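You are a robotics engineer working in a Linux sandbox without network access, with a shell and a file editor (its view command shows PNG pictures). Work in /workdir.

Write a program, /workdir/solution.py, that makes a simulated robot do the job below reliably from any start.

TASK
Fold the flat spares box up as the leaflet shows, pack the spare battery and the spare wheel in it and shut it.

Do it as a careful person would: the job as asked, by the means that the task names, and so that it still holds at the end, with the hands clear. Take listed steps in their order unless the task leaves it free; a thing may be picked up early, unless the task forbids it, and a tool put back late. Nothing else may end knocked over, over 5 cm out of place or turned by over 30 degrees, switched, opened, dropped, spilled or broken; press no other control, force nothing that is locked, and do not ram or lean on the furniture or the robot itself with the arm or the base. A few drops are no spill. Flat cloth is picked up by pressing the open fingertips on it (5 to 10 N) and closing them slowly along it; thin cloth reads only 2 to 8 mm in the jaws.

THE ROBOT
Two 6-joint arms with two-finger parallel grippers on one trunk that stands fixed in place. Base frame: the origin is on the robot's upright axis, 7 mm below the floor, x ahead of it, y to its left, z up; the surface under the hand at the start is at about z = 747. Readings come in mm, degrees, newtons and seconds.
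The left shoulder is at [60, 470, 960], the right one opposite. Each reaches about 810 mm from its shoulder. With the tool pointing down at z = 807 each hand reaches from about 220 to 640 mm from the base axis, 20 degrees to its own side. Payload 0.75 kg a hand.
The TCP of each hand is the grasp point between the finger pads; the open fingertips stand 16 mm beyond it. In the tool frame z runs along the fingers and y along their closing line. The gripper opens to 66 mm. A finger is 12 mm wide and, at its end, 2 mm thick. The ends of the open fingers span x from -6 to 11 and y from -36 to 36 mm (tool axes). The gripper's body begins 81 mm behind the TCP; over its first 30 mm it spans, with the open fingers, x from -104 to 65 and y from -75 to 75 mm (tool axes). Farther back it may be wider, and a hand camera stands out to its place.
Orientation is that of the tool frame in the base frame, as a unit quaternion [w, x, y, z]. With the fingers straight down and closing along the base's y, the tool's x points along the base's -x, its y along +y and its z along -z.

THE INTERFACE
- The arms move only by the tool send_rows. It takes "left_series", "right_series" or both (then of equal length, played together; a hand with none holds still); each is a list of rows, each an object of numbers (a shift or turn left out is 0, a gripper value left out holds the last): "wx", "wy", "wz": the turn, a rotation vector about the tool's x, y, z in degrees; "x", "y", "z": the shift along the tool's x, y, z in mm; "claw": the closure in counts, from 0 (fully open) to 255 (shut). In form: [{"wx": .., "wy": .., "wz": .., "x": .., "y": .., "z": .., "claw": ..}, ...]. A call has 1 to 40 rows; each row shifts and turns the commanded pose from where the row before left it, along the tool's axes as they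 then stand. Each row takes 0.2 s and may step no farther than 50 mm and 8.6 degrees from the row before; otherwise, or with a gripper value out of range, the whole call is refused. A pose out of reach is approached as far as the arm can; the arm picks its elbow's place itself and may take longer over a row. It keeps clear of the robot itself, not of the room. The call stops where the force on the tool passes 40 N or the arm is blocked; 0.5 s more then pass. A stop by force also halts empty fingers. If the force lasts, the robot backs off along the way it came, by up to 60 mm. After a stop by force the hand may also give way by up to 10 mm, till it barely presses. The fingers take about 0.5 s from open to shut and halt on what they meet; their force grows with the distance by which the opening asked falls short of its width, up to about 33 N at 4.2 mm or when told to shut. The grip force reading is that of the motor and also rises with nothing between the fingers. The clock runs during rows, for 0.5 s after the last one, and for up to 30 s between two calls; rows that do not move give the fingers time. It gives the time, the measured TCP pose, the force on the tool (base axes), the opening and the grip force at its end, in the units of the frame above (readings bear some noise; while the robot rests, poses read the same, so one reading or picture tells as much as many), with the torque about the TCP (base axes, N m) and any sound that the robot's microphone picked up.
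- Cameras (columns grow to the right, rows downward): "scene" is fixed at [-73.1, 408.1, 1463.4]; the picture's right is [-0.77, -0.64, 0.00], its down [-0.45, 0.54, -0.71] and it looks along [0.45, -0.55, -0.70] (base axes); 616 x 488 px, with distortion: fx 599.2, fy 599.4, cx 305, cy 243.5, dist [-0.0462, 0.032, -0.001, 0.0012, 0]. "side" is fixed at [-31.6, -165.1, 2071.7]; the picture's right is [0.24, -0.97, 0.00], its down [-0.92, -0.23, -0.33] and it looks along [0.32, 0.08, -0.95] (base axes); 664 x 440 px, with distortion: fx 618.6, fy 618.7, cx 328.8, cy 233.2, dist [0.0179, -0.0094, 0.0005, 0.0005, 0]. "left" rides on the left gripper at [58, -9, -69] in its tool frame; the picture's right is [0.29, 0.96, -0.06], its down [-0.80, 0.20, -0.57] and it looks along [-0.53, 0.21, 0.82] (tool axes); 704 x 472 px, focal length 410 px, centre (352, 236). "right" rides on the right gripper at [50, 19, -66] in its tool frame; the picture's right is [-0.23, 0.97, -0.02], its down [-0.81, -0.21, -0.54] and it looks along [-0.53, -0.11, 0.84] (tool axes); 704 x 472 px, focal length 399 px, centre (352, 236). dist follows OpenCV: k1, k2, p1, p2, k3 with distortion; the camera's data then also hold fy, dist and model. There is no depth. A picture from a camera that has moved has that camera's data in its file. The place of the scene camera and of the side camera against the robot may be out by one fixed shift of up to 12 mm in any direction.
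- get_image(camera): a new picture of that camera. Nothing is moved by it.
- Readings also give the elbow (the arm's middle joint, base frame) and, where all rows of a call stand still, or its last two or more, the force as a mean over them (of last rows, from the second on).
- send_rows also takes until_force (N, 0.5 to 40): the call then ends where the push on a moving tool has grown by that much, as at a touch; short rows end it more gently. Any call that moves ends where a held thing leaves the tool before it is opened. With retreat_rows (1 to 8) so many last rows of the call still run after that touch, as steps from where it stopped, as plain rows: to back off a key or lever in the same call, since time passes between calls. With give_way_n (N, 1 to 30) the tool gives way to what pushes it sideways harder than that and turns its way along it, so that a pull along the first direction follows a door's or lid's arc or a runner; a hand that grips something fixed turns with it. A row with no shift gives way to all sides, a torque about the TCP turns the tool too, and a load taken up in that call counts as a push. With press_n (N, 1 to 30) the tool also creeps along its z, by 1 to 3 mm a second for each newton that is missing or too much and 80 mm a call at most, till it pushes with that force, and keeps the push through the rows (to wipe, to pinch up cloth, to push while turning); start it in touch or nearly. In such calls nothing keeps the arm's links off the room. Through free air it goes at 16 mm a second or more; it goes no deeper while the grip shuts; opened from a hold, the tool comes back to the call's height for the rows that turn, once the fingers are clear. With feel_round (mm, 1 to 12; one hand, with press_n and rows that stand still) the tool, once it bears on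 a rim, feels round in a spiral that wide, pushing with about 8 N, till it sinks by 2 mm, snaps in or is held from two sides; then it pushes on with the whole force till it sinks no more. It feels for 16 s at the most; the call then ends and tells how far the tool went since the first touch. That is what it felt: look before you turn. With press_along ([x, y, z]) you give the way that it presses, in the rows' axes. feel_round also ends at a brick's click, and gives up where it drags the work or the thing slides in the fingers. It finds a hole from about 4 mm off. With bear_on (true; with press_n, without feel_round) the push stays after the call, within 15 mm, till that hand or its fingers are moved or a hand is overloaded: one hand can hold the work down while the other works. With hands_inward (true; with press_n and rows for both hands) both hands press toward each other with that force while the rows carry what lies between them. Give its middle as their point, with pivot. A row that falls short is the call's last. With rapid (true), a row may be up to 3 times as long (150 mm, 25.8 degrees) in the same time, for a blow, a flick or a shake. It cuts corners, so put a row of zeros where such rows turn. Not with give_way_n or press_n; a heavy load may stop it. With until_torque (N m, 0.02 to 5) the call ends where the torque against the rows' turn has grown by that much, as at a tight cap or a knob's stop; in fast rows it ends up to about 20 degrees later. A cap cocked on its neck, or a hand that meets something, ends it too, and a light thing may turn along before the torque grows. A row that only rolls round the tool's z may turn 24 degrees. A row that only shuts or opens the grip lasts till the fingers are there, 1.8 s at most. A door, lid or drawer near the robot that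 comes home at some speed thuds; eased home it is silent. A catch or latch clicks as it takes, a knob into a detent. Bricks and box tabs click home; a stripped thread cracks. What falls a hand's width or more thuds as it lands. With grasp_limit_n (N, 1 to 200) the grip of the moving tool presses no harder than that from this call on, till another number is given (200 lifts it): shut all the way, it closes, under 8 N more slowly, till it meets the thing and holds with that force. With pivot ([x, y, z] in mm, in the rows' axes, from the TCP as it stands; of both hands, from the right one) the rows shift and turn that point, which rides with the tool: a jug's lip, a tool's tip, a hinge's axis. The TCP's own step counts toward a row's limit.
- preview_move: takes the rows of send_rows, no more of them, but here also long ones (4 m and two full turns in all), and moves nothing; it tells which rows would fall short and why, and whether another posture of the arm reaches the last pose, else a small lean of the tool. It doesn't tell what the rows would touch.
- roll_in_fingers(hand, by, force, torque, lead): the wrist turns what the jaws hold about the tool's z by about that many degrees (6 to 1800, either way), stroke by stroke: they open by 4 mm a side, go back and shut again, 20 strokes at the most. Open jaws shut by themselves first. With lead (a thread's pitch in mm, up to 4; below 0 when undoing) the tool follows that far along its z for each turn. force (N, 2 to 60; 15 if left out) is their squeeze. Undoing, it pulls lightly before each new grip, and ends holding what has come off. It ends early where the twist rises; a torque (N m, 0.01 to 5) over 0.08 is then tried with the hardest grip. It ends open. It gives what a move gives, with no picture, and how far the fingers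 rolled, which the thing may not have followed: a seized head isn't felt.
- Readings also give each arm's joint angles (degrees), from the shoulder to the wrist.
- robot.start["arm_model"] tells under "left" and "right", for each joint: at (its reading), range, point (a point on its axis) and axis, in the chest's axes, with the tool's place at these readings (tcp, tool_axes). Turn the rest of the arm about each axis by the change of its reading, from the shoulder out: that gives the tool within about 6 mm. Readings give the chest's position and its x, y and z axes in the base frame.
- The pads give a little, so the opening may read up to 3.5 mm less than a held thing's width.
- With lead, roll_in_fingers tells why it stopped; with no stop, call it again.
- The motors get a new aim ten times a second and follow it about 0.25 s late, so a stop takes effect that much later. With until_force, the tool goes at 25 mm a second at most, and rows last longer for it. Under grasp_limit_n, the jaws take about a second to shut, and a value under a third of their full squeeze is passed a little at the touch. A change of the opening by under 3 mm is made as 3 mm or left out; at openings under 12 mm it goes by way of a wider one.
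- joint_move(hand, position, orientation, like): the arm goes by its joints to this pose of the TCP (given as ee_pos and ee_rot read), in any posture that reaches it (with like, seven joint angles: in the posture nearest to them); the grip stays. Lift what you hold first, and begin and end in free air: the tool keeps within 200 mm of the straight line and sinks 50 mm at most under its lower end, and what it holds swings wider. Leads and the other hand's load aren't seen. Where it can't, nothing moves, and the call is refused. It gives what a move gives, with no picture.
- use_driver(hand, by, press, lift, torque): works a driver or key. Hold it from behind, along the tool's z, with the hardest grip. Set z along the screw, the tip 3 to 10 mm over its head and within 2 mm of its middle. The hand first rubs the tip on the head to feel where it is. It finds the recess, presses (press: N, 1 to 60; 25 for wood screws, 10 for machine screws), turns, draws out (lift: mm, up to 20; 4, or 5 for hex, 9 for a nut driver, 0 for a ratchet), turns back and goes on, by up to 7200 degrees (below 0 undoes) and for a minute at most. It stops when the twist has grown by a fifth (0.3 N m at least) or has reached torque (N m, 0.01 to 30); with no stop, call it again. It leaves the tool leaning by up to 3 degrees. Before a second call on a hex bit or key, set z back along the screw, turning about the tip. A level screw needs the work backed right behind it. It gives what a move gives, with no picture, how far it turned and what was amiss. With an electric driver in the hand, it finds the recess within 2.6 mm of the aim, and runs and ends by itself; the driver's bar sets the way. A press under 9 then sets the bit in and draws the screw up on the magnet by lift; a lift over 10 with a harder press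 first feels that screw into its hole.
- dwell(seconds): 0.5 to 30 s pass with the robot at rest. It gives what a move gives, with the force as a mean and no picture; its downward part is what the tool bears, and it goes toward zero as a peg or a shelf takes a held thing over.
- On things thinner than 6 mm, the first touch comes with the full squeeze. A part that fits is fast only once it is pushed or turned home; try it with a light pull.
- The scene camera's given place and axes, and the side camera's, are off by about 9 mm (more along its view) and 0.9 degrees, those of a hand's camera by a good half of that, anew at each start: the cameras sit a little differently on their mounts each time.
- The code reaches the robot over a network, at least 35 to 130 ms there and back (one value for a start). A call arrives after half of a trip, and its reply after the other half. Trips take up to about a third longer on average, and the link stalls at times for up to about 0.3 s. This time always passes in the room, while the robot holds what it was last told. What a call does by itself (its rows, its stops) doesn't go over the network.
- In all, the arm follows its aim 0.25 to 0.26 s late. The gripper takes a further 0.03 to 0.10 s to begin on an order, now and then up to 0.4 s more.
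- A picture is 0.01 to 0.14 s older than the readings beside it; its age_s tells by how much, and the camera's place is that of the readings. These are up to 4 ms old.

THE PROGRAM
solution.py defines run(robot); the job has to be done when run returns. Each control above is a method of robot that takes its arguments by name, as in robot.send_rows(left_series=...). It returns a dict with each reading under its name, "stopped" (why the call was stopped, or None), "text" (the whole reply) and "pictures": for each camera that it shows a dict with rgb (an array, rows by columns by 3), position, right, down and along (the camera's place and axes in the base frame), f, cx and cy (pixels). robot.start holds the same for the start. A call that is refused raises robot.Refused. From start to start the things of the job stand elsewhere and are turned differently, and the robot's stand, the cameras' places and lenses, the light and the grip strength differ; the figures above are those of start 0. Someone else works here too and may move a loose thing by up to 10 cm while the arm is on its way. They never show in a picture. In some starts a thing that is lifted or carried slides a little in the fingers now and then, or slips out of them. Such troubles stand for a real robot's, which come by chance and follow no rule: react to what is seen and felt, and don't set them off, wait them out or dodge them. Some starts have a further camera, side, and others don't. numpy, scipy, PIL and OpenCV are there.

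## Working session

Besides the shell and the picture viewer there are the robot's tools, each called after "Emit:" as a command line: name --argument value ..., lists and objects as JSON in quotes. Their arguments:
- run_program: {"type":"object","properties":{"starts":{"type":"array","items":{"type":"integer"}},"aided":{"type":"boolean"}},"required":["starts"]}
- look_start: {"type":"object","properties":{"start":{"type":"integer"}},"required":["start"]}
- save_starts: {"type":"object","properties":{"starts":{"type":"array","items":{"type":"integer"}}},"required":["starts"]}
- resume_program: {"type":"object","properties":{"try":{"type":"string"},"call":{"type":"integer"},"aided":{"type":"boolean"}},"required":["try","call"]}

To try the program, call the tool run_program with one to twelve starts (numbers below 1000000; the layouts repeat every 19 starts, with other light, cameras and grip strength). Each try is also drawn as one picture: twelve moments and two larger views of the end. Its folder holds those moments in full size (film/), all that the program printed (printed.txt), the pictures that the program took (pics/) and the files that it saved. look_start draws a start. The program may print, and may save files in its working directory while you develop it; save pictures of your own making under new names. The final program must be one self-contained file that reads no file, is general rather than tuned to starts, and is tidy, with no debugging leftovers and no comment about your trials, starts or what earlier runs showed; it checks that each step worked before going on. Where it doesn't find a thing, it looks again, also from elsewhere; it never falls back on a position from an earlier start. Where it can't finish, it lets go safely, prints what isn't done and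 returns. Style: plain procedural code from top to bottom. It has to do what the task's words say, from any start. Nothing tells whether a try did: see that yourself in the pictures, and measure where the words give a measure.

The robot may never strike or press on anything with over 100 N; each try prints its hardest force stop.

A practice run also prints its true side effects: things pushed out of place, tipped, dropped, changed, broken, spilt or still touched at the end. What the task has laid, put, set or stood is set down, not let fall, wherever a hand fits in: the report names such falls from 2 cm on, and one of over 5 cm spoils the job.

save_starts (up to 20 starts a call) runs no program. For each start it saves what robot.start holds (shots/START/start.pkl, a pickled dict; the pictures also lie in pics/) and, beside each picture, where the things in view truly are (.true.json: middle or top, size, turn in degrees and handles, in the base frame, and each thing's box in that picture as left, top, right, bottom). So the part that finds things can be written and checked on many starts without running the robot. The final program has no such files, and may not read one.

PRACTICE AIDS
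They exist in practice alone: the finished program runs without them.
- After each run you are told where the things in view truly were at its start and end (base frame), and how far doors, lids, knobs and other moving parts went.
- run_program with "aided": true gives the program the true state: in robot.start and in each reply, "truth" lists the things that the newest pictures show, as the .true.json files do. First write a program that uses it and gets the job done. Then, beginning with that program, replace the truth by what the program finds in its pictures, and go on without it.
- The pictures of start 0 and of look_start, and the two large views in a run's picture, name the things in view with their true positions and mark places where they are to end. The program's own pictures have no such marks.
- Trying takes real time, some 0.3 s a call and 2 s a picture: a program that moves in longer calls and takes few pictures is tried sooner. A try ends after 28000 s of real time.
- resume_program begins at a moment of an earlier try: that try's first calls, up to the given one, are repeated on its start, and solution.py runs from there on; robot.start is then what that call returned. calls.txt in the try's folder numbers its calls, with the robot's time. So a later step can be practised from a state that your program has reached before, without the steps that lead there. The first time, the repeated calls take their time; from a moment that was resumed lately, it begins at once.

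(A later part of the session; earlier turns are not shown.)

```bash
cd /workdir && cat src/vision.py
```

```text
# ---------------------------------------------------------------- seeing

def given_camera(picture):
    u, _, v = np.linalg.svd(np.array([picture["right"], picture["down"], picture["along"]], float).T)
    return pose(u @ v, picture["position"])


def camera_mount(view, x):
    error = x[AT[view["name"]]]
    return pose(turn(error[:3]), error[3:]) @ view["mount"]


def camera_pose(view, x):
    name, shake = view["name"], x[AT["shake"]].reshape(2, 6)[view["number"]]
    if name not in HANDS:
        error = x[AT[name]]
        return view["given"] @ pose(turn(error[:3]), error[3:])
    tool = true_tool(name, view["given"] @ inv(view["mount"]), view["joints"], x)
    return tool @ pose(turn(shake[:3]), shake[3:]) @ camera_mount(view, x)


def project(view, camera, points):
    p = (points - camera[:3, 3]) @ camera[:3, :3]
    depth = np.maximum(p[..., 2], 1.0)
    u, v = p[..., 0] / depth, p[..., 1] / depth
    if "dist" in view:
        k1, k2, p1, p2, k3 = view["dist"]
        r2 = np.minimum(u * u + v * v, 1.0)
        radial = 1 + r2 * (k1 + r2 * (k2 + r2 * k3))
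        u, v = (u * radial + 2 * p1 * u * v + p2 * (r2 + 2 * u * u),
                v * radial + p1 * (r2 + 2 * v * v) + 2 * p2 * u * v)
    return np.stack([u * view["f"] + view["cx"] - 0.5, v * view.get("fy", view["f"]) + view["cy"] - 0.5], -1)


def sample(image, pixels):
    """The image at pixels given as a grid; 0 outside the picture."""
    return cv2.remap(image, np.clip(pixels, -9, 9999).astype(np.float32), None, cv2.INTER_LINEAR)


def finger_corners(gap, side, length=1.0):
    corners = np.vstack([FINGER[:4], FINGER[:4] + (FINGER[4:] - FINGER[:4]) * length])
    return (corners + EY * gap / 2) * (1, side, 1)


def table_grid(step):
    return np.stack(np.meshgrid(np.arange(40, 800, step), np.arange(-800, 600, step), [table_z()],
                                indexing="ij"), -1)[:, :, 0]


def prepare(name, picture):
    """A picture with its colours set against the table's white and a mask of what the fingers leave free."""
    view = dict(picture, name=name, number=0, given=given_camera(picture))
    rgb = cv2.GaussianBlur(picture["rgb"].astype(np.float32), (0, 0), 0.7)
    free = np.zeros(rgb.shape[:2], np.uint8)
    free[4:-4, 4:-4] = 1
    if name in HANDS:
        view.update(mount=state[name]["mount"], joints=read_joints(name), gap=gap_now(name))
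        for side in (-1, 1):
            outline = project(view, camera_mount(view, state["x"]), finger_corners(view["gap"], side, 1.9))
            cv2.fillConvexPoly(free, cv2.convexHull(outline.astype(np.int32)), 0)
        free = cv2.erode(free, np.ones((9, 9)))
    view["free"] = free.astype(np.float32)
    pixels = project(view, camera_pose(view, state["x"]), table_grid(6))
    colours = sample(rgb, pixels)[sample(view["free"], pixels) > 0.99]
    if len(colours) < 50:
        colours = rgb[free > 0]
    light = colours[colours.sum(1) > 0.5 * np.percentile(colours.sum(1), 90)]
    white = np.median(light[light[:, 2] >= np.percentile(light[:, 2], 93)], axis=0)
    view["colour"] = rgb / np.maximum(white, 1)
    red, green, blue = np.moveaxis(view["colour"], 2, 0)
    view["yellow"] = (red + green) / 2 - blue
    view["light"] = view["colour"].max(2)
    tan = view["yellow"] / (view["light"] + 0.05)
    lit = (view["light"] > 0.3) * view["free"]
    view["card"] = np.clip((tan - 0.17) / 0.07, -1, 1) * lit * (green > 0.55 * red)
    dark = (cv2.morphologyEx(view["light"], cv2.MORPH_CLOSE, np.ones((9, 9))) < 0.3) & (cv2.blur(view["yellow"], (5, 5)) < 0.05)
    view["clear"] = cv2.erode(view["free"] * ~dark, np.ones((7, 7)))
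    return view


def take(name):
    return prepare(name, command("get_image", camera=name)["pictures"][name])


def strongest_step(image, pixels, normals, reach):
    """Along each normal, where the image falls most steeply, and by how much."""
    offsets = np.arange(-reach - 1, reach + 1.1, 0.5)
    profile = sample(image, pixels[:, None] + normals[:, None] * offsets[:, None])
    fall = profile[:, :-2] - profile[:, 2:]
    best = fall.argmax(1)
    k, rows = np.clip(best, 1, fall.shape[1] - 2), np.arange(len(fall))
    a, b, c = fall[rows, k - 1], fall[rows, k], fall[rows, k + 1]
    shift = offsets[k + 1] + 0.25 * np.clip((c - a) / (2 * b - a - c + 1e-6), -1, 1)
    return pixels + normals * shift[:, None], b * (best == k)


def improve(x, residuals, places, scale, noise):
    """A robust Gauss-Newton step on the residuals and the present estimate; gives the new mean and covariance."""
    r = residuals(x)
    J = np.zeros((len(r), len(x)))
    for k in places:
        nudged = x.copy()
        nudged[k] += 0.02
        J[:, k] = (residuals(nudged) - r) / 0.02
    known = np.linalg.inv(state["P"])
    step = np.zeros(len(x))
    for _ in range(6):
        weights = 1 / (1 + ((r + J @ step) / scale) ** 2) / noise ** 2
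        H = known + J.T @ (J * weights[:, None])
        step = -np.linalg.solve(H, known @ (x - state["x"]) + J.T @ (weights * r))
    return x + step, np.linalg.inv(H)


def fit_fingers(view):
    """Find how the hand camera sits from the outline of the fingertips."""
    x, places = state["x"].copy(), AT[view["name"]]
    dark = -np.log(view["light"] + 0.3)
    points, ahead = [], []
    for side in (-1, 1):
        corners = finger_corners(view["gap"], side)
        outline = project(view, camera_mount(view, x), corners).astype(np.float32)
        hull = cv2.convexHull(outline, returnPoints=False).ravel()
        for a, b in zip(hull, np.roll(hull, -1)):
            count = 0 if min(a, b) > 3 else int(min(20, np.linalg.norm(outline[a] - outline[b]) / 4))
            points += [corners[a] + (corners[b] - corners[a]) * (k + 0.5) / count for k in range(count)]
            ahead += [unit(corners[b] - corners[a])] * count
    points, ahead = np.array(points), np.array(ahead)
    mount = camera_mount(view, x)
    along = project(view, mount, points + ahead) - project(view, mount, points)
    normals = along[:, ::-1] * (1, -1) / np.linalg.norm(along, axis=1)[:, None]
    spread = min(4.0, np.sqrt(np.diag(state["P"])[places[3:]]).max())
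    shifts = np.stack(np.meshgrid(*[np.linspace(-3.5, 3.5, 21) * spread] * 3), -1).reshape(-1, 3)
    pixels = project(view, mount, points - shifts[:, None])
    limit = np.array(dark.shape[::-1]) - 1
    contrast = sample(dark, np.clip(pixels - 5 * normals, 0, limit)) - sample(dark, np.clip(pixels + 5 * normals, 0, limit))
    x[places[3:]] += shifts[np.minimum(contrast, 0.3).sum(1).argmax()]
    for reach in (10, 6, 3, 3):
        found, strength = strongest_step(dark, project(view, camera_mount(view, x), points), normals, reach)
        good = (strength > 0.04) & np.all((found > 3) & (found < limit - 3), axis=1)

        def residuals(y):
            return ((project(view, camera_mount(view, y), points) - found) * normals).sum(1)[good]

        x, P = improve(x, residuals, places, reach / 4, 2.0)
    quality = np.sum(np.abs(residuals(x)) < 1.2) / len(points)
    if quality > 0.6:
        state.update(x=x, P=P)
    return quality


def edge_points(x, chosen, heights):
    """Outline points in the room, mitred at the creases, with the outward and upward directions of their panels."""
    T = np.array(list(panels_now(x).values()))[EDGE_PANEL[chosen]]
    folds = np.append(x[AT_CREASES], 0)[EDGE_CREASE[chosen]]
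    mitres = (CARD / 2 - heights) * np.tan(np.radians(folds) / 2)
    flat = EDGE_POINT[chosen] + np.outer(heights, EZ) + EDGE_NORMAL[chosen] * mitres[:, None]
    points = np.einsum("nij,nj->ni", T[:, :3, :3], flat) + T[:, :3, 3]
    return points, np.einsum("nij,nj->ni", T[:, :3, :3], EDGE_NORMAL[chosen]), T[:, :3, 2]


def picture_normals(view, camera, points, outward, up):
    pixels = project(view, camera, points)
    along = project(view, camera, points + np.cross(outward, up)) - pixels
    normals = along[:, ::-1] * (1, -1) / (np.linalg.norm(along, axis=1)[:, None] + 1e-9)
    side = ((project(view, camera, points + outward) - pixels) * normals).sum(1)
    return pixels, normals * np.sign(side)[:, None]


def find_blank(views):
    """Search the whole table for the flat blank's shape, and tell its ends apart by its outline."""
    step = 5
    grid = table_grid(step)
    seen = sum(sample(v["card"], project(v, camera_pose(v, state["x"]), grid)) for v in views)
    seen = cv2.copyMakeBorder(np.clip(seen, -1, 1), 85, 85, 85, 85, cv2.BORDER_CONSTANT)
    matches = []
    for yaw in range(-90, 270, 3):
        shape = np.zeros((171, 171), np.float32)
        for _, _, _, outline in PANELS.values():
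            corners = outline @ rz(yaw)[:2, :2].T / step + 85
            cv2.fillPoly(shape, [np.round(corners[:, ::-1]).astype(np.int32)], 1)
        match = cv2.matchTemplate(seen, 2 * shape - cv2.dilate(shape, np.ones((11, 11))), cv2.TM_CCORR)
        matches.append((match.max() / shape.sum(), *grid[np.unravel_index(match.argmax(), match.shape)], yaw))
    x, P, fits = state["x"], state["P"], []
    for match in (max(matches[:60]), max(matches[60:])):
        state.update(x=x.copy(), P=P.copy())
        expect("box", match[1:], [30, 30, 0, 8])
        fits.append((sum(fit_flat(view, 30, 4.5) for view in views), state["x"], state["P"]))
    _, state["x"], state["P"] = max(fits, key=lambda fit: fit[0])
    return max(matches)[0] > 0.2


def fit_flat(view, shift, swing):
    """Lay the flat blank's outline on a picture; gives how many of its points were met, or 0 if too few."""
    x = state["x"].copy()
    camera = camera_pose(view, x)
    chosen = np.flatnonzero(EDGE_CUT)
    heights = np.full(len(chosen), CARD)
    points, outward, up = edge_points(x, chosen[::2], heights[::2])
    shifts = np.stack(np.meshgrid(*[np.arange(-shift, shift + 1, 3.0)] * 2, [0.0]), -1).reshape(-1, 1, 3)
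    best = (-np.inf,)
    for yaw in np.arange(-swing, swing + 0.1, 1.5):
        T = about(box_pose(x)[:3, 3], EZ * yaw)
        on, off = (sample(view["card"], project(view, camera, apply(T, points + d * outward) + shifts)) for d in (-5, 5))
        score = np.minimum(on, -off).clip(0).sum(1) + np.minimum(on, 0).sum(1)
        best = max(best, (score.max(), *shifts[score.argmax(), 0], yaw))
    x[AT["box"]] += best[1:]
    name = view["name"]
    places = np.concatenate([AT[n] for n in ["box", name] + ([name + " joints", "shake"] if name in HANDS else [])])
    for reach in (12, 8, 5, 3, 2) if name in HANDS else (5, 3, 2):
        pixels, normals = picture_normals(view, camera_pose(view, x), *edge_points(x, chosen, heights))
        found, strength = strongest_step(view["yellow"], pixels, normals, reach)
        shown = sample(view["free"], pixels[None])[0] > 0.99
        good = shown & (strength > 0.03)

        def residuals(y):
            pixels = project(view, camera_pose(view, y), edge_points(y, chosen[good], heights[good])[0])
            return ((pixels - found[good]) * normals[good]).sum(1)

        x, P = improve(x, residuals, places, reach / 4, 1.0)
    hits = np.sum(np.abs(residuals(x)) < 0.8)
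    if hits > max(40, 0.3 * shown.sum()):
        state.update(x=x, P=P)
        fix("shake", 0)
        return hits
    return 0


def coverage(view, corners):
    """How many more pixels of card than of table the panels cover."""
    card = view["card"][::2, ::2]
    mask = np.zeros(card.shape, np.uint8)
    for outline in np.clip(8 * project(view, view["camera"], corners), -20000, 20000).astype(np.int32):
        cv2.fillConvexPoly(mask, cv2.convexHull(outline), 1, shift=4)
    return 4 * card[mask > 0].sum()


def shown_edges(view, x):
    """The outline points in sight: their numbers, and at what height in the card they show."""
    eye = view["camera"][:3, 3]
    points, outward, up = edge_points(x, slice(None), CARD / 2)
    sight = (eye - points) / np.linalg.norm(eye - points, axis=1)[:, None]
    heights = np.where(EDGE_CUT & ((sight * outward).sum(1) > 0.45), CARD / 2, CARD * ((sight * up).sum(1) > 0))
    points = edge_points(x, slice(None), heights)[0]
    clear = sample(view["clear"], project(view, view["camera"], points)[None])[0] > 0.99
    chosen = np.flatnonzero(clear & (EDGE_CUT | (x[AT_CREASES][EDGE_CREASE] > 17)))
    back = np.linalg.inv(np.array(list(panels_now(x).values())))
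    local = np.vstack([eye, points[chosen]]) @ back[:, :3, :3].transpose(0, 2, 1) + back[:, None, :3, 3]
    rays, local = local[:, :1] - local[:, 1:], local[:, 1:]
    part = (CARD / 2 - local[..., 2]) / (rays[..., 2] + 1e-9)
    behind = (part > 0) & (np.abs(local[..., 2] - CARD / 2) > 0.8)
    chosen = chosen[~np.any(behind & (panel_at(local + rays * part[..., None]) == np.arange(len(back))[:, None]), axis=0)]
    return chosen, heights[chosen]


def match_edges(view, x, reach):
    """Seek the outline points in sight along their normals: numbers, heights, pixels found, normals and strengths.
    A cut face shows its corrugation, the inside of a fold is a dark line, and any other edge is a step in colour."""
    chosen, heights = shown_edges(view, x)
    check(len(chosen) > 0, "the box is out of sight")
    pixels, normals = picture_normals(view, view["camera"], *edge_points(x, chosen, heights))
    offsets = np.arange(-reach - 4, reach + 4.1, 0.5)
    lines, along = pixels[:, None] + normals[:, None] * offsets[:, None], normals[:, None, ::-1] * (1, -1)
    light = np.log(np.array([sample(view["light"], lines + along * d) for d in np.arange(-6, 7, 1.5)]) + 0.1)
    colour, mean = np.log(sample(view["colour"], lines) + 0.1), light.mean(0)
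    ripple = cv2.blur(np.abs(light[4:] + light[:-4] - 2 * light[2:-2]).mean(0), (5, 1))[:, 8:-8] / 0.2
    valley = (mean[:, :-16] + mean[:, 16:] - 2 * mean[:, 8:-8]) / 0.25
    step = np.abs(colour[:, 10:-6] - colour[:, 6:-10]).max(2) / 0.2
    response = np.select([heights[:, None] == CARD / 2, ((heights == CARD) & ~EDGE_CUT[chosen])[:, None]], [ripple, valley], step)
    best = response.argmax(1)
    strength = response.max(1) * (best > 0) * (best < response.shape[1] - 1)
    return chosen, heights, pixels + normals * offsets[best + 8, None], normals, np.clip(strength, 0, 1)


def agreement(views, x, places, with_edges):
    """How well an estimate suits the pictures, the table under it and what was expected."""
    corners = (CORNERS @ np.array(list(panels_now(x).values())).transpose(0, 2, 1))[..., :3]
    total = sum(coverage(view, corners) for view in views) / 40 + 3 * min(0, corners[..., 2].min() - table_z() + 2)
    total -= 10 * max(0, x[AT_CREASES].max() - 110)
    if with_edges:
        total += sum((match_edges(view, x, 2)[-1] - 0.3).sum() for view in views)
    return total - np.sum((x - state["x"])[places] ** 2 / state["P"][places, places])


def search(views, x, places, rounds, with_edges):
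    """Try changes of all sizes to some parts of the estimate, keeping each that fits the pictures better."""
    spread = np.sqrt(np.diag(state["P"]))
    random = np.random.default_rng(0)
    best = agreement(views, x, places, with_edges)
    for _ in range(rounds * len(places)):
        picked = random.choice(places, random.integers(1, 4))
        y = x.copy()
        y[picked] += spread[picked] * random.normal(size=len(picked)) * 3 * 0.02 ** random.random()
        value = agreement(views, y, places, with_edges)
        if value > best:
            x, best = y, value
    return x


def snap_to_edges(views, x, places, panels):
    """Fit the outlines of some panels closely; gives the estimate, its covariance and the share of points met."""
    for reach in (10, 5, 2.5):
        matches = [match_edges(view, x, reach) for view in views]
        good = [(strength > 0.35) & np.isin(EDGE_PANEL[chosen], panels) for chosen, *_, strength in matches]

        def residuals(y):
            return np.concatenate([((project(view, camera_pose(view, y), edge_points(y, chosen, heights)[0]) - found) * normals).sum(1)[use]
                                   for view, (chosen, heights, found, normals, _), use in zip(views, matches, good)])

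        x, P = improve(x, residuals, places, reach / 3, 2.0)
        for view in views:
            view["camera"] = camera_pose(view, x)
    return x, P, np.sum(np.abs(residuals(x)) < 1.2) / sum(map(len, good))


def fit_box(views):
    """Fit the box to two pictures, with the last fold taken as made, sprung back or not begun.
    Gives the share of its outline that was met, or 0 if that is too little."""
    spread = np.sqrt(np.diag(state["P"]))
    places = np.r_[AT["box"][[0, 1, 3]], AT["pitch"], AT_CREASES]
    loose = AT_CREASES[spread[AT_CREASES] > 3]
    sure = {"floor": True}
    for name in CREASES:
        sure[name] = sure[PANELS[name][0]] and AT[name][0] not in loose
    fits = []
    for outcome in (state["x"], 0.58 * state["x"], state["seen"])[:3 if len(loose) else 1]:
        x = state["x"].copy()
        x[loose] = outcome[loose]
        for number, view in enumerate(views):
            view.update(number=number, camera=camera_pose(view, x))
        x = search(views, x, places[spread[places] > 1.4], 120, False)
        placed, _, _ = snap_to_edges(views, x, np.r_[places, AT["shake"]], np.flatnonzero(list(sure.values())))
        placed[loose] = x[loose]
        x = search(views, placed, loose, 60, True)
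        x, P, share = snap_to_edges(views, x, np.r_[places, AT["shake"]], np.arange(len(PANELS)))
        fits.append((agreement(views, x, loose, True), share, x, P))
    _, share, x, P = max(fits, key=lambda fit: fit[0])
    if share < 0.5:
        return 0
    state.update(x=x, P=P, seen=x.copy())
    fix("shake", 0)
    return share


def spot(view, item):
    """Look for the battery's red case or the wheel's blue hub and note its middle and turn; tells if it was seen."""
    step = 1.5
    grid = table_grid(step) + ITEM_HEIGHT * EZ
    pixels = project(view, camera_pose(view, state["x"]), grid)
    red, green, blue = np.moveaxis(sample(view["colour"], pixels), 2, 0)
    if item == "battery":
        mask, shortest, longest = (green < 0.6 * red) & (blue < 0.75 * red) & (red > 0.2), (62, 17), (100, 56)
    else:
        mask, shortest, longest = (red < 0.62 * blue) & (blue > 0.22), (24, 21), (46, 44)
    mask = cv2.morphologyEx(mask.astype(np.uint8), cv2.MORPH_CLOSE, np.ones((3, 3)))
    last, found = state["items"].get(item, box_place()), []
    for contour in cv2.findContours(mask, cv2.RETR_EXTERNAL, cv2.CHAIN_APPROX_NONE)[0]:
        hull = cv2.convexHull(grid[contour[:, 0, 1], contour[:, 0, 0], :2].astype(np.float32))
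        middle, size, yaw = cv2.minAreaRect(hull)
        yaw += 90 * (size[0] < size[1])
        size = np.sort(size)[::-1] + step
        oblong = size[0] > 1.35 * size[1]
        if np.all((size > shortest) & (size < longest)) and oblong == (item == "battery") \
                and cv2.contourArea(hull) > 0.6 * size.prod():
            found.append(vec(*middle, ((yaw + 90) % 180 - 90) * oblong))
    if found:
        state["items"][item] = min(found, key=lambda place: np.linalg.norm((place - last)[:2]))
    return bool(found)
```

```bash
cd /workdir && cat src/kin.py src/model.py src/motion.py; cat src/dev.py; cat rp.py sh.py ev.py
```

```text
import re

import numpy as np
import cv2
from scipy.spatial.transform import Rotation

HANDS = ("left", "right")
MIRROR = {"left": -1.0, "right": 1.0}
SHOULDER = {"left": np.array([60.0, 470.0, 960.0]), "right": np.array([60.0, -470.0, 960.0])}
UPPER_ARM = np.array([59.55, 0.0, 300.0])
FOREARM = 300.0
WRIST_TO_TCP = 199.8
JOINT_LOW = np.array([-175.0, -30.0, 27.0, -175.0, -105.0, -175.0])
JOINT_HIGH = np.array([175.0, 70.0, 178.0, 175.0, 126.0, 175.0])
EX, EY, EZ = np.eye(3)
DOWN = np.diag([-1.0, 1.0, -1.0])


def vec(*values):
    return np.array(values, float)


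def sin(degrees):
    return np.sin(np.radians(degrees))


def cos(degrees):
    return np.cos(np.radians(degrees))


def unit(v):
    return v / np.linalg.norm(v)


def turn(rotvec):
    """Rotation matrix of a rotation vector in degrees."""
    return cv2.Rodrigues(np.radians(np.asarray(rotvec, float)))[0]


def turn_vector(R):
    return Rotation.from_matrix(R).as_rotvec(degrees=True)


def rx(a):
    return turn(EX * a)


def ry(a):
    return turn(EY * a)


def rz(a):
    return turn(EZ * a)


def pose(R=np.eye(3), p=(0.0, 0.0, 0.0)):
    T = np.eye(4)
    T[:3, :3] = R
    T[:3, 3] = p
    return T


def inv(T):
    return pose(T[:3, :3].T, -T[:3, :3].T @ T[:3, 3])


def apply(T, points):
    return np.asarray(points, float) @ T[:3, :3].T + T[:3, 3]


def about(point, rotvec):
    """The motion that turns about an axis through a point."""
    R = turn(rotvec)
    return pose(R, point - R @ point)


def arm_chain(hand, q):
    """Tool pose, joint axes and points on them for six joint angles."""
    s = MIRROR[hand]
    R1 = rz(s * q[0])
    elbow = SHOULDER[hand] + R1 @ ry(q[1]) @ UPPER_ARM
    R3 = R1 @ ry(q[1] + q[2])
    wrist = elbow + FOREARM * R3[:, 2]
    R5 = R3 @ rz(s * q[3]) @ ry(q[4])
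    R6 = R5 @ rz(s * q[5])
    axes = np.array([s * EZ, R1[:, 1], R1[:, 1], s * R3[:, 2], R5[:, 1], s * R5[:, 2]])
    points = np.array([SHOULDER[hand], SHOULDER[hand], elbow, wrist, wrist, wrist])
    return pose(R6, wrist + WRIST_TO_TCP * R6[:, 2]), axes, points


def joints_for(hand, T):
    """Elbow-up joint angles for a tool pose, or None if it is too far."""
    s = MIRROR[hand]
    w = T[:3, 3] - WRIST_TO_TCP * T[:3, 2] - SHOULDER[hand]
    reach, upper = np.linalg.norm(w), np.linalg.norm(UPPER_ARM)
    if reach >= upper + FOREARM:
        return None
    azimuth = np.degrees(np.arctan2(w[1], w[0]))
    slope = np.degrees(np.arctan2(np.hypot(w[0], w[1]), w[2]))
    a = np.degrees(np.arccos((upper ** 2 + reach ** 2 - FOREARM ** 2) / (2 * upper * reach)))
    b = np.degrees(np.arccos((FOREARM ** 2 + reach ** 2 - upper ** 2) / (2 * FOREARM * reach)))
    shoulder = slope - a - np.degrees(np.arctan2(UPPER_ARM[0], UPPER_ARM[2]))
    W = (rz(azimuth) @ ry(slope + b)).T @ T[:3, :3]
    roll, bend, spin = np.degrees([np.arctan2(W[1, 2], W[0, 2]), np.arccos(np.clip(W[2, 2], -1, 1)),
                                   np.arctan2(W[2, 1], -W[2, 0])])
    return vec(s * azimuth, shoulder, slope + b - shoulder, s * roll, bend, s * spin)


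def read_pose(reply, hand):
    w, x, y, z = reply[hand + "_ee_rot"]
    return pose(Rotation.from_quat([x, y, z, w]).as_matrix(), reply[hand + "_ee_pos"])


# ---------------------------------------------------------------- the box and the fingers
# Box frame: origin under the middle of the floor panel, y toward the front wall, z up.

CARD = 3.0
FRONT_EDGE = vec(0, 98, 0)


def both_sides(half):
    return half + [(-x, y) for x, y in reversed(half)]


def make_panels():
    """name -> (parent, point on the crease, way that the flat panel points, outline)."""
    panels = {
        "floor": (None, (0, 0), EY, both_sides([(91.5, 96.6), (91.5, -96.6)])),
        "front": ("floor", (0, 96.6), EY, both_sides([(93, 144.6), (93, 101), (91.3, 96.6)])),
        "rim": ("front", (0, 144.6), EY, both_sides([(88.7, 151.3), (88.7, 144.6)])),
        "inner": ("rim", (0, 151.3), EY, both_sides(
            [(32.8, 197.4), (34.8, 200.4), (65.9, 200.4), (67.9, 197.4), (85.8, 197.4), (88.7, 151.3)])),
        "back": ("floor", (0, -96.6), -EY, both_sides([(91.5, -96.6), (91.5, -144.8)])),
        "lid": ("back", (0, -144.8), -EY, both_sides([(87.3, -144.8), (87.3, -328)])),
        "flap": ("lid", (0, -328), -EY, both_sides([(82.3, -328), (70.4, -367.4)])),
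    }
    for side, s in (("near", -1), ("far", 1)):
        for name, parent, (x, y), out, outline in (
                ("side", "floor", (91.5, 0), s * EX, [(91.5, 93), (139.5, 93), (139.5, -93), (91.5, -93)]),
                ("front ear", side + " side", (116, 93), EY,
                 [(94.7, 93), (94.7, 153), (127.6, 153), (137.6, 133), (137.6, 93)]),
                ("back ear", side + " side", (116, -93), -EY,
                 [(137.6, -93), (137.6, -128.3), (127.6, -148.6), (94.7, -148.6), (94.7, -93)]),
                ("wing", "lid", (87.3, -236), s * EX,
                 [(87.3, -150.3), (94.4, -152), (102.2, -157), (109.6, -164.7), (118, -177.1), (126.9, -194.6),
                  (126.9, -305.6), (87.3, -321.2)])):
            panels[side + " " + name] = (parent, (s * x, y), out, [(s * u, v) for u, v in outline][::s])
    return {name: (parent, vec(*point, CARD / 2), out, np.array(outline, float))
            for name, (parent, point, out, outline) in panels.items()}


PANELS = make_panels()
CREASES = list(PANELS)[1:]
SLOTS = [np.array([(s * 32.1, 87.8), (s * 68.6, 87.8), (s * 68.6, 92.3), (s * 32.1, 92.3)][::s]) for s in (1, -1)]


def make_panel_map():
    numbers = np.full((1200, 600), -1, np.int32)
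    for number, (_, _, _, outline) in enumerate(PANELS.values()):
        cv2.fillPoly(numbers, [np.round(2 * outline + MAP_ORIGIN).astype(np.int32)], number)
    return numbers


MAP_ORIGIN = vec(300, 760)
PANEL_MAP = make_panel_map()


def panel_at(points):
    """The number of the panel at places in the flat blank, or -1 beside it."""
    cells = np.clip(2 * points[..., :2] + MAP_ORIGIN + 0.5, 0, (599, 1199)).astype(int)
    return PANEL_MAP[cells[..., 1], cells[..., 0]]


def make_edge_points():
    """Points along all outlines: panel number, place, outward normal, and crease number (-1 where the card is cut)."""
    rows = []
    for number, outline in [*enumerate(p[3] for p in PANELS.values()), (0, SLOTS[0]), (0, SLOTS[1])]:
        for a, b in zip(outline, np.roll(outline, -1, 0)):
            count = int(np.linalg.norm(b - a) / 4)
            along = unit(b - a)
            rows += [(number, *(a + (b - a) * (k + 0.5) / count), 0, -along[1], along[0], 0) for k in range(count)]
    rows = np.array(rows)
    own, other = rows[:, 0].astype(int), panel_at(rows[:, 1:4] + 0.9 * rows[:, 4:7])
    return own, rows[:, 1:4], rows[:, 4:7], np.where((other < 0) | (other == own), -1, np.maximum(own, other) - 1)


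EDGE_PANEL, EDGE_POINT, EDGE_NORMAL, EDGE_CREASE = make_edge_points()
EDGE_CUT = EDGE_CREASE < 0
CORNERS = np.array([[(x, y, z, 1) for x, y in np.resize(p[3], (12, 2)) for z in (0, CARD)] for p in PANELS.values()])

TIP = vec(3.4, 0.0, 16.2)
FINGER = np.array([(-1.6, 0, 16.2), (8.4, 0, 16.2), (-1.6, 1.5, 16.2), (8.4, 1.5, 16.2),
                   (-16.6, 4.2, -25), (15.3, 4.2, -25), (-16.6, 20.1, -25), (16.4, 20.1, -25)])
OPEN = 66.0
ITEMS = ("battery", "wheel")
ITEM_HEIGHT = 19.0


def panel_poses(box, angles):
    """For each panel, the map from its place in the flat blank to the room."""
    poses = {"floor": box}
    for name, angle in zip(CREASES, angles):
        parent, point, out, _ = PANELS[name]
        poses[name] = poses[parent] @ about(point, vec(out[1], -out[0], 0) * angle)
    return poses


# ---------------------------------------------------------------- what is known
# One Gaussian estimate holds the box, its creases, and the errors of the joints and the cameras.

def make_layout():
    spreads = {"box": [100, 100, 12, 30], "pitch": [0.01], "shake": ([0.1] * 3 + [0.4] * 3) * 2}
    spreads.update({name: [0.01] for name in CREASES})
    for hand in HANDS:
        spreads[hand + " joints"] = [1.0, 0.6, 0.6, 2.5, 1.5, 3.0]
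        spreads[hand] = [0.5] * 3 + [6.0] * 3
    for camera in ("scene", "side"):
        spreads[camera] = [1.0] * 3 + [12.0] * 3
    ends = np.cumsum([len(s) for s in spreads.values()])
    places = {name: np.arange(end - len(s), end) for (name, s), end in zip(spreads.items(), ends)}
    return places, np.concatenate(list(spreads.values()))


AT, SPREAD = make_layout()
AT_CREASES = np.concatenate([AT[name] for name in CREASES])
state = {}


def box_pose(x=None):
    x = state["x"] if x is None else x
    px, py, pz, yaw = x[AT["box"]]
    return pose(rz(yaw), (px, py, pz)) @ about(FRONT_EDGE, -EX * x[AT["pitch"][0]])


def panels_now(x=None):
    x = state["x"] if x is None else x
    return panel_poses(box_pose(x), x[AT_CREASES])


def angle(name):
    return float(state["x"][AT[name][0]])


def table_z():
    return state["x"][AT["box"][2]]


def box_place():
    """The box's x, y and turn."""
    return state["x"][AT["box"][[0, 1, 3]]]


def loosen(name, spread):
    """Note that a part of the estimate may have changed by about so much."""
    state["P"][AT[name], AT[name]] += np.square(spread)


def expect(name, value, spread):
    state["x"][AT[name]] = value
    loosen(name, spread)


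def fix(name, value):
    """Set a part of the estimate anew, with no tie to the rest."""
    k = AT[name]
    state["x"][k], state["P"][k], state["P"][:, k] = value, 0, 0
    state["P"][k, k] = SPREAD[k] ** 2


def true_tool(hand, read, joints, x):
    """Where the tool is, given where it is read."""
    return arm_chain(hand, joints + x[AT[hand + " joints"]])[0] @ inv(arm_chain(hand, joints)[0]) @ read


def read_joints(hand):
    return np.delete(state["reply"][hand + "_joint angles"], 2)


def tool_now(hand):
    return true_tool(hand, read_pose(state["reply"], hand), read_joints(hand), state["x"])


def gap_now(hand):
    return state["reply"][hand + "_finger_gap"]


# ---------------------------------------------------------------- moving
# The joints stick and sag, so each aim is set beyond the wanted angle by the joint's dead band.

GIVE = vec(0.35, 0.22, 0.25, 0.5, 0.45, 0.5)


def check(condition, fault):
    if not condition:
        raise RuntimeError(fault)


def earlier_tries(work):
    state["tries"].append(work)
    return state["tries"].count(work) - 1


def command(control, **arguments):
    """Call one of the robot's controls and count the clicks that it heard."""
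    reply = getattr(state["robot"], control)(**arguments)
    state["clicks"] += "".join(re.findall(r"heard: .*", reply["text"])).count("click")
    return reply


def wait(seconds):
    state["reply"] = command("dwell", seconds=seconds)


def reachable(hand, T, margin=2.0):
    q = joints_for(hand, T)
    if q is None:
        return False
    q = q - state["x"][AT[hand + " joints"]]
    return bool(np.all(q > JOINT_LOW + margin) and np.all(q < JOINT_HIGH - margin))


def gravity_load(hand, q):
    T, axes, points = arm_chain(hand, q)
    masses = ((1, 0.3 * points[1] + 0.7 * points[2]), (2, 0.45 * points[2] + 0.55 * points[3]),
              (5, apply(T, (-8, 0, -110))))
    return sum(0.00785 * (np.cross(p - points, -EZ) * axes).sum(1) * (np.arange(6) <= link) for link, p in masses)


def between(T0, T1, t, point=TIP):
    """The pose a part t of the way, with a point of the tool going straight."""
    R = T0[:3, :3] @ turn(turn_vector(T0[:3, :3].T @ T1[:3, :3]) * t)
    return pose(R, apply(T0, point) * (1 - t) + apply(T1, point) * t - R @ point)


def line(T0, T1, step):
    swing = np.linalg.norm(turn_vector(T0[:3, :3].T @ T1[:3, :3]))
    length = np.linalg.norm(apply(T1, TIP) - apply(T0, TIP))
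    count = int(max(1, np.ceil(length / step), np.ceil(swing / min(6.0, step * 0.7))))
    return [between(T0, T1, (k + 1) / count) for k in range(count)]


def aim_for(hand, q, push):
    arm = state[hand]
    T, axes, points = arm_chain(hand, q)
    load = gravity_load(hand, q)
    give = GIVE * (np.cross(apply(T, TIP) - points, push) * axes).sum(1) / 1000
    band = vec(0.14, 0.42, 0.28, 0.08, 0.16, 0.16) + vec(0, 0.09, 0.04, 0, 0, 0) * np.abs(load)
    band[:3] += arm["trim"][:3]
    return arm_chain(hand, q - state["x"][AT[hand + " joints"]] - (0.15 + arm["trim"][3]) * load + band * arm["way"] + give)[0]


def plan_for(hand, path, gap=None, push=(0, 0, 0), from_reading=False):
    """The aims and gaps that take a hand through true poses. gap and push (N) are one value or one for each pose."""
    arm = state[hand]
    gaps = np.broadcast_to(arm["gap"] if gap is None else gap, len(path))
    at = joints_for(hand, tool_now(hand) if from_reading else arm["want"])
    plan = []
    for T, g, force in zip(path, gaps, np.broadcast_to(push, (len(path), 3))):
        q = joints_for(hand, T)
        check(q is not None and at is not None, "the %s hand cannot reach its work" % hand)
        moves = np.abs(q - at) > 0.04
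        arm["way"] = np.where(moves, np.sign(q - at), arm["way"])
        at = np.where(moves, q, at)
        plan.append((shifted(aim_for(hand, q, force), arm["lead"]), float(g)))
    arm["want"], arm["gap"] = path[-1], plan[-1][1]
    return plan


def in_short_steps(start, plan):
    steps = []
    for aim, gap in plan:
        step = inv(start) @ aim
        count = int(max(np.linalg.norm(step[:3, 3]) / 48, np.linalg.norm(turn_vector(step[:3, :3])) / 8.4)) + 1
        steps += [(between(start, aim, (k + 1) / count, np.zeros(3)), gap) for k in range(count)]
        start = aim
    return steps


def row_to(hand, aim, gap):
    step = inv(state[hand]["aim"]) @ aim
    state[hand]["aim"] = aim
    values = [*step[:3, 3], *turn_vector(step[:3, :3]), np.clip(255 * (1 - gap / OPEN), 0, 255)]
    return dict(zip(("x", "y", "z", "wx", "wy", "wz", "claw"), map(float, values)))


def take_aim_as_read(hand):
    """After a stop the command holds the hand where it is, but for the friction that shoulder and elbow still bear."""
    arm = state[hand]
    arm["way"] = np.clip(state["reply"][hand + "_force"][2] / 5, -1, 1) * vec(0, 1, 1, 0, 0, 0)
    arm["aim"] = aim_for(hand, read_joints(hand) + state["x"][AT[hand + " joints"]], np.zeros(3))
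    arm["doubt"] += np.diag([5.0] * 3 + [1.0] * 3 + [0.0] * 4) ** 2


def play(plans, carrying=False, **options):
    """Move one or both hands. Card that leaves the fingers is no fault unless a thing is being carried."""
    while any(plans.values()):
        plans = {hand: in_short_steps(state[hand]["aim"], plan) for hand, plan in plans.items() if plan}
        count = min(40, max(map(len, plans.values())))
        rows = {hand + "_series": [row_to(hand, *plan[min(k, len(plan) - 1)]) for k in range(count)]
                for hand, plan in plans.items()}
        reply = state["reply"] = command("send_rows", **rows, **options)
        let_slip = re.search(r"stopped in row (\d+).*held thing left", reply["text"])
        if let_slip and not carrying:
            for hand in HANDS:
                plans[hand] = plans.get(hand, [])[int(let_slip[1]) - 1:] or [(state[hand]["aim"], state[hand]["gap"])]
< truncated lines 406-411 >
...np.zeros(3))
        if astray:
            raise RuntimeError(reply["stopped"] or "the %s hand fell short" % astray[0])
        plans = {hand: plan[count:] for hand, plan in plans.items()}


def follow(hand, path, gap=None, push=(0, 0, 0), from_reading=False, **options):
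    play({hand: plan_for(hand, path, gap, push, from_reading)}, **options)


def path_through(hand, poses, step):
    path = [state[hand]["want"]]
    for T in poses:
        path += line(path[-1], T, step)
    return path[1:]


def move(hand, *poses, step=30.0, gap=None, **options):
    follow(hand, path_through(hand, poses, step), gap, **options)


def travel(hand, goal, gap=None):
    """Go straight to a pose through free air, turning the way that the joints allow."""
    start = state[hand]["want"]
    q0, q1 = joints_for(hand, start), joints_for(hand, goal)
    check(q0 is not None and q1 is not None, "the %s hand cannot reach its work" % hand)
    stops = [tool_at(apply(between(start, goal, t), TIP), arm_chain(hand, q0 + (q1 - q0) * t)[0][:3, :3]) for t in (0.33, 0.67)]
    move(hand, *stops, goal, gap=gap)


def miss(hand):
    return apply(tool_now(hand), TIP) - apply(state[hand]["want"], TIP)


def learn(hand):
    """From where the hand came to rest in free air, correct what is known of its command, dead bands and sag."""
    arm, T = state[hand], tool_now(hand)
    q = joints_for(hand, arm["want"])
    _, axes, points = arm_chain(hand, q)
    J = np.vstack([np.radians(np.cross(axes, T[:3, 3] - points)).T, axes.T])
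    error = np.r_[T[:3, 3] - arm["want"][:3, 3], turn_vector(T[:3, :3] @ arm["want"][:3, :3].T)]
    H = np.c_[np.eye(6), -(J * arm["way"])[:, :3], J @ gravity_load(hand, q)]
    P = arm["doubt"] + np.diag([0.5] * 3 + [0.05] * 3 + [0.005, 0.02, 0.01, 0.002]) ** 2
    gain = P @ H.T @ np.linalg.inv(H @ P @ H.T + np.diag([0.7] * 3 + [0.2] * 3) ** 2)
    change = gain @ error
    arm["doubt"] = P - gain @ H @ P
    arm["aim"] = pose(turn(change[3:6]) @ arm["aim"][:3, :3], arm["aim"][:3, 3] + change[:3])
    arm["trim"] = np.clip(arm["trim"] + change[6:], [-0.1, -0.4, -0.3, -0.06], [0.15, 0.4, 0.3, 0.06])


def settle(hand, tolerance=1.0):
    """In free air, bring the hand closer to where it is wanted."""
    for _ in range(4):
        learn(hand)
        if np.abs(miss(hand)).max() < tolerance:
            break
        follow(hand, [state[hand]["want"]] * 2, from_reading=True)


def insist(hand, T, **options):
    """Against a load, aim beyond a pose by as much as the hand now falls short."""
    state[hand]["lead"] = np.clip(state[hand]["lead"] - 0.8 * miss(hand), -14, 14)
    move(hand, T, T, step=4, **options)


def ease(hand):
    state[hand]["lead"] = np.zeros(3)


def tool_at(point, R, tool_point=TIP):
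    return pose(R, point - R @ tool_point)


def shifted(T, shift):
    return pose(p=shift) @ T


def rest_pose(hand):
    return pose(DOWN, (340, -MIRROR[hand] * 420, 1040))


def begin(robot):
    start = robot.start
    state.update(robot=robot, reply=start, x=np.zeros(len(SPREAD)), P=np.diag(SPREAD ** 2), clicks=0, tries=[], items={},
                 fixed=[name for name in ("scene", "side") if name in start["pictures"]])
    state["x"][AT["box"][2]] = 742.0
    for hand in HANDS:
        T = read_pose(start, hand)
        state[hand] = dict(aim=pose(DOWN, T[:3, 3] + 6.5 * EZ), want=T, way=np.zeros(6), trim=np.zeros(4), lead=np.zeros(3), gap=OPEN, grip=None,
                           doubt=np.diag([2.0] * 3 + [0.2] * 3 + [0.03, 0.15, 0.08, 0.02]) ** 2,
                           mount=inv(T) @ given_camera(start["pictures"][hand]))


# ---- development harness
import pickle, base64, traceback, zlib, sys
np.set_printoptions(suppress=True, linewidth=200, precision=1)
LOG, RAW = [], []
TRUE = {'front wall': 'front', 'wall top': 'rim', 'inner wall': 'inner', 'back wall': 'back', 'lid': 'lid', 'lid flap': 'flap'}
for a_, b_ in (('right', 'near'), ('left', 'far')):
    TRUE.update({a_ + ' side': b_ + ' side', a_ + ' front ear': b_ + ' front ear', a_ + ' back ear': b_ + ' back ear', a_ + ' lid wing': b_ + ' wing'})
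def short(n): return ''.join(w[0] for w in n.split()) if ' ' in n else n
class Spy:
    def __init__(s, robot, n=0):
        s.r, s.n, s.start, s.Refused, s.truth, s.known, s.shown = robot, n, robot.start, robot.Refused, {t['name']: t for t in robot.start.get('truth', [])}, {}, {}
        s.f = open('trace.txt', 'w')
    def __getattr__(s, name):
        def call(**a):
            s.n += 1
            r = getattr(s.r, name)(**a)
            if 'truth' in r: s.truth = {t['name']: t for t in r['truth']}
            who = [f.name for f in traceback.extract_stack() if f.name not in ('call', 'command', 'play', 'follow', 'move', 'run', 'see_through', 'main', '<module>', '_run_code')][-3:]
            if name != 'get_image':
                RAW.append(dict(n=s.n, who=who, stopped=r['stopped'], moved=[h for h in HANDS if h + '_series' in a], aim={h: state[h]['aim'].copy() for h in HANDS}, r={k: v for k, v in r.items() if k.startswith(('left', 'right'))}))
                ang = {TRUE[k[16:]]: t['now'] for k, t in s.truth.items() if k[16:] in TRUE}
                ch = {k: v for k, v in ang.items() if abs(v - s.shown.get(k, 0)) > 1.4}; s.shown.update(ch)
                b = s.truth.get('flat spares box')
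                hs = [h for h in HANDS if h + '_series' in a]; old = state['reply']; state['reply'] = r
                print('#%d' % s.n, '>'.join(who), *['%s g%.0f/%.0f F%s m%s' % (h[0], gap_now(h), r[h + '_grasp_force'], ints(r[h + '_force']), ints(miss(h))) for h in hs],
                      '| %s %s' % (ints(b['centre'][:2] + [b.get('yaw', 0) % 360 - 180]), b.get('tilt')) if b else '', *['%s=%.0f' % (short(k), v) for k, v in ch.items()], file=s.f)
                state['reply'] = old
            for l in r['text'].split('\n'):
                if name != 'get_image' and not l.startswith(('left_', 'right_', 'left joints', 'right joints', 'chest', 'time_s', 'truth', 'stops so far')):
                    print('   #%d' % s.n, who[-2:], l[:150]); print('   ', l[:250], file=s.f)
            return r
        return call
def ints(v): return '(' + ','.join('%d' % round(x) for x in v) + ')'
def snapshot():
    return pickle.dumps({k: v for k, v in state.items() if k != 'robot' and k != 'reply'} | {'reply': {k: v for k, v in state['reply'].items() if k not in ('pictures', 'truth')}})
def true_state():
    T = state['robot'].truth; out = {TRUE[k[16:]]: t['now'] for k, t in T.items() if k[16:] in TRUE}
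    P, Q = ([(0, 0, 1.5)], [T['flat spares box']['centre']]) if 'flat spares box' in T else ([], [])
    for k, n in (('right side', 'near side'), ('left side', 'far side'), ('front wall', 'front'), ('back wall', 'back')):
        if 'flat spares box ' + k in T: P.append(PANELS[n][1]); Q.append(T['flat spares box ' + k]['pivot'])
    if len(P) > 2:
        P, Q = np.array(P, float), np.array(Q, float)
        pitch = -np.degrees(np.arcsin(np.polyfit(P[:, 1], Q[:, 2], 1)[0])) if angle('pitch') > 1 and np.ptp(P[:, 1]) > 0 else angle('pitch')
        P = apply(about(FRONT_EDGE, -EX * pitch), P)
        p, q = (P - P.mean(0))[:, :2] @ (1, 1j), (Q - Q.mean(0))[:, :2] @ (1, 1j)
        yaw = np.degrees(np.angle((q * p.conj()).sum()))
        out['box'] = vec(*(Q.mean(0) - rz(yaw) @ P.mean(0)), yaw); out['pitch'] = pitch
    return out
def pack_view(view):
    return {k: (cv2.imencode('.png', v)[1] if k == 'rgb' else v) for k, v in view.items() if not isinstance(v, np.ndarray) or v.size < 100 or k == 'rgb'}
real_fit = globals().get('fit_box')
def fit_box(views):
    t = {**state['robot'].before, **true_state()}; n = state['robot'].n
    LOG.append(dict(n=n, views=[pack_view(v) for v in views], truth=t, state=snapshot()))
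    loose = [c for c in CREASES if state['P'][AT[c][0], AT[c][0]] > 9]
    ok = real_fit(views)
    err = (state['x'][AT['box']] - t['box'] - state['bias'])[[0, 1, 3]] if 'box' in t and 'bias' in state else np.zeros(3)
    print(' #%d' % n, '%d%%' % (100 * ok), ints(box_place()), *(['ERR' + ints(err)] if np.abs(err).max() > 4 else []),
          *['%s=%.0f%s' % (short(c), angle(c), '(%.0f)' % t[c] if abs(angle(c) - t.get(c, angle(c))) > 1.5 else '') for c in CREASES if c not in ('rim', 'inner') and (c in loose or abs(angle(c) - t.get(c, angle(c))) > 5)])
    return ok
real_take = take
def take(name):
    state['robot'].before = true_state() if state['robot'].truth else {}
    return real_take(name)
def run(robot):
    out = sys.stdout; sys.stdout = open('out.txt', 'w'); first = 0
    try:
        if RESUME:
            n, first, s = pickle.loads(zlib.decompress(base64.b64decode(RESUME)))
            state.update(pickle.loads(s)); state['robot'] = Spy(robot, n)
        else:
            begin(Spy(robot)); state['robot'].first = true_state()
        for k, step in list(enumerate(STEPS))[first:LAST]:
            print('== %d %s #%d t%.0f' % (k, step[0], state['robot'].n, state['reply']['time_s'])); print('==', k, step[0], file=state['robot'].f)
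            open('mark_%d.pkl' % k, 'wb').write(pickle.dumps((state['robot'].n, k, snapshot())))
            if not see_through(*step): back_off(); print('FAILED', step[0]); break
            if k == 0:
                t = true_state()
                if 'box' not in t: t = state['robot'].first
                if 'box' in t: state['bias'] = state['x'][AT['box']] - t['box']; print('bias', state['bias'])
        else:
            open('mark_%d.pkl' % (k + 1), 'wb').write(pickle.dumps((state['robot'].n, k + 1, snapshot())))
            print('DONE #%d t%.0f' % (state['robot'].n, state['reply']['time_s'])); back_off()
    except Exception:
        traceback.print_exc(file=sys.stdout)
    sys.stdout.close(); sys.stdout = out; state['robot'].f.close()
    pickle.dump(RAW, open('raw.pkl', 'wb')); pickle.dump(LOG, open('log.pkl', 'wb'))
exec(open('lib.py').read())
import types
def load_pic(f):
    p=json.load(open(f[:-4]+'.json')); p['rgb']=cv2.imread(f)[:,:,::-1].copy(); name=f[:-4].split('_')[-1]
    if name in HANDS:
        q=joints_for(name,given_camera(p)@inv(state[name]['mount'])); state['reply']=dict(state['reply']); state['reply'][name+'_joint angles']=np.insert(q,2,0)
    return prepare(name,p)
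def start_of(d):
    n=int(d.rstrip('/').split('start')[-1]); begin(types.SimpleNamespace(start=pickle.load(open(f'shots/{n}/start.pkl','rb'))))
def draw(view,x=None,col=(0,255,0),im=None):
    x=state['x'] if x is None else x
    im=view['rgb'][:,:,::-1].copy() if im is None else im; cam=camera_pose(view,x)
    for n,T in panels_now(x).items():
        o=PANELS[n][3]; cv2.polylines(im,[np.round(project(view,cam,apply(T,np.c_[o,np.full(len(o),1.5)]))*16).astype(np.int32)],True,col,1,cv2.LINE_AA,4)
    return im
def sheet(ims,cols,scale,out='m.png'):
    ims=[cv2.resize(i,(int(704*scale),int(472*scale)),interpolation=cv2.INTER_AREA) for i in ims]
    while len(ims)%cols: ims.append(ims[0]*0)
    cv2.imwrite(out,np.vstack([np.hstack(ims[k:k+cols]) for k in range(0,len(ims),cols)]))
def entries(d):
    L=pickle.load(open(d+'/log.pkl','rb')); sync='SYNC=True' in open(d+'/solution.py').read(); prev=None
    for e in L:
        s=pickle.loads(e['state']); e['run']=d[5:]
        if sync and s.get('flip') and prev is not None: s['x'],s['P']=prev['x'].copy(),prev['P'].copy(); e['second']=True
        e['s']=prev=s
    return L
def enter(e):
    import copy
    state.update(copy.deepcopy(e['s'])); v=dict(e['view']); v['rgb']=cv2.imdecode(v['rgb'],1)
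    xt=state['x'].copy()
    for k,val in e['truth'].items():
        if k=='box': xt[AT['box'][[0,1,3]]]=(val+state.get('bias',0))[[0,1,3]]
        else: xt[AT[k]]=val
    return prepare(v['name'],v),xt
def label(im,t): cv2.putText(im,t,(8,30),0,1.0,(0,0,255),2); return im
def upgrade(s):
    if len(s['x'])<len(SPREAD):
        k=AT['shake'][6]; s['x']=np.insert(s['x'],[k]*6,0); s['P']=np.insert(np.insert(s['P'],[k]*6,0,0),[k]*6,0,1); i=AT['shake']; s['P'][i,i]=SPREAD[i]**2
def freeze():
    keep=np.r_[AT['box'][[0,1,3]],AT['pitch'],AT_CREASES,AT['shake']]; d=np.full(len(SPREAD),1e-6); d[keep]=np.diag(state['P'])[keep]; state['P']=np.diag(d)
def pairs(d):
    L=entries(d); out=[]
    for i,e in enumerate(L):
        upgrade(e['s'])
        if e.get('second'):
            seen=e['s']['x'].copy()
            if out:
                for c in CREASES: seen[AT[c]]=out[-1][2]['truth'].get(c,out[-1][1]['truth'].get(c,out[-1][2]['s']['x'][AT[c]]))
            e['s']['seen']=seen; e['truth']={**L[i-1]['truth'],**e['truth']}
            out.append((i-1,L[i-1],e))
    return out
def enter2(p):
    v1,_=enter(p[1]); v2,xt=enter(p[2]); freeze()
    for sd in ('near','far'):
        if state['P'][AT[sd+' side'][0],AT[sd+' side'][0]]>300: expect(sd+' back ear',8,8)
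    return [v1,v2],xt
def short(n): return ''.join(w[0] for w in n.split()) if ' ' in n else n

old_pairs,old_enter2=pairs,enter2
def pairs(d):
    L=pickle.load(open(d+'/log.pkl','rb'))
    return [(e['n'],None,e) for e in L] if 'views' in L[0] else old_pairs(d)
def enter2(p):
    if p[1] is not None: return old_enter2(p)
    e=p[2]; state.update(pickle.loads(e['state'])); views=[]
    for v in e['views']:
        v=dict(v); v['rgb']=cv2.imdecode(v['rgb'],1); n=v['name']; state['reply']=dict(state['reply']); state['reply'][n+'_joint angles']=np.insert(v['joints'],2,0); views.append(prepare(n,v))
    xt=state['x'].copy()
    for k,val in e['truth'].items():
        if k=='box': xt[AT['box'][[0,1,3]]]=(val+state.get('bias',0))[[0,1,3]]
        else: xt[AT[k]]=val
    return views,xt
exec(open('rp.py').read())
ims=[]
for a in sys.argv[1:]:
    d,i=a.split(':'); p=[p for p in pairs('runs/'+d) if p[0]==int(i)][0]
    views,xt=enter2(p); state['share']=fit_box(views)
    print(a,state['share'],*['%s=%.0f(%.0f)'%(short(c),angle(c),xt[AT[c][0]]) for c in CREASES])
    for v in views:
        im=v['rgb'][:,:,::-1].copy()
        ch,h,found,n,s=match_edges(v,state['x'],2.5); px=project(v,v['camera'],edge_points(state['x'],ch,h)[0])
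        for q,ss,hh in zip(px,s,h): cv2.circle(im,tuple(np.round(q).astype(int).tolist()),1,(0,0,255) if ss<0.35 else (255,255,0) if hh==1.5 else (0,255,0),-1)
        ims.append(im)
sheet(ims,2,1.0)
exec(open('rp.py').read())
import time
cv2.setNumThreads(1)
for d in sys.argv[1:]:
  print('\n',d,end=' '); sh=[]; tt=time.time()
  for p in pairs('runs/'+d)[:60]:
    views,xt=enter2(p); t=time.time(); x0=state['x'].copy()
    loose=[c for c in CREASES if state['P'][AT[c][0], AT[c][0]] > 4 and c in p[2]['truth']]
    state['share']=fit_box(views); x=state['x']; sh.append(state['share'])
    bad=[c for c in loose if abs(angle(c)-xt[AT[c][0]])>2.5]
    if bad or state['share']<0.6 or np.abs((x-xt)[[0,1,3,4]]).max()>5: print(p[0],'%.2f'%state['share'],(x-xt)[[0,1,3]].round(),*['%s=%.0f(%.0f)'%(short(c),angle(c),xt[AT[c][0]]) for c in bad],end='; ')
  print('share',np.percentile(sh,[0,10,50])*100,'t %.1f'%((time.time()-tt)/len(sh)))
```

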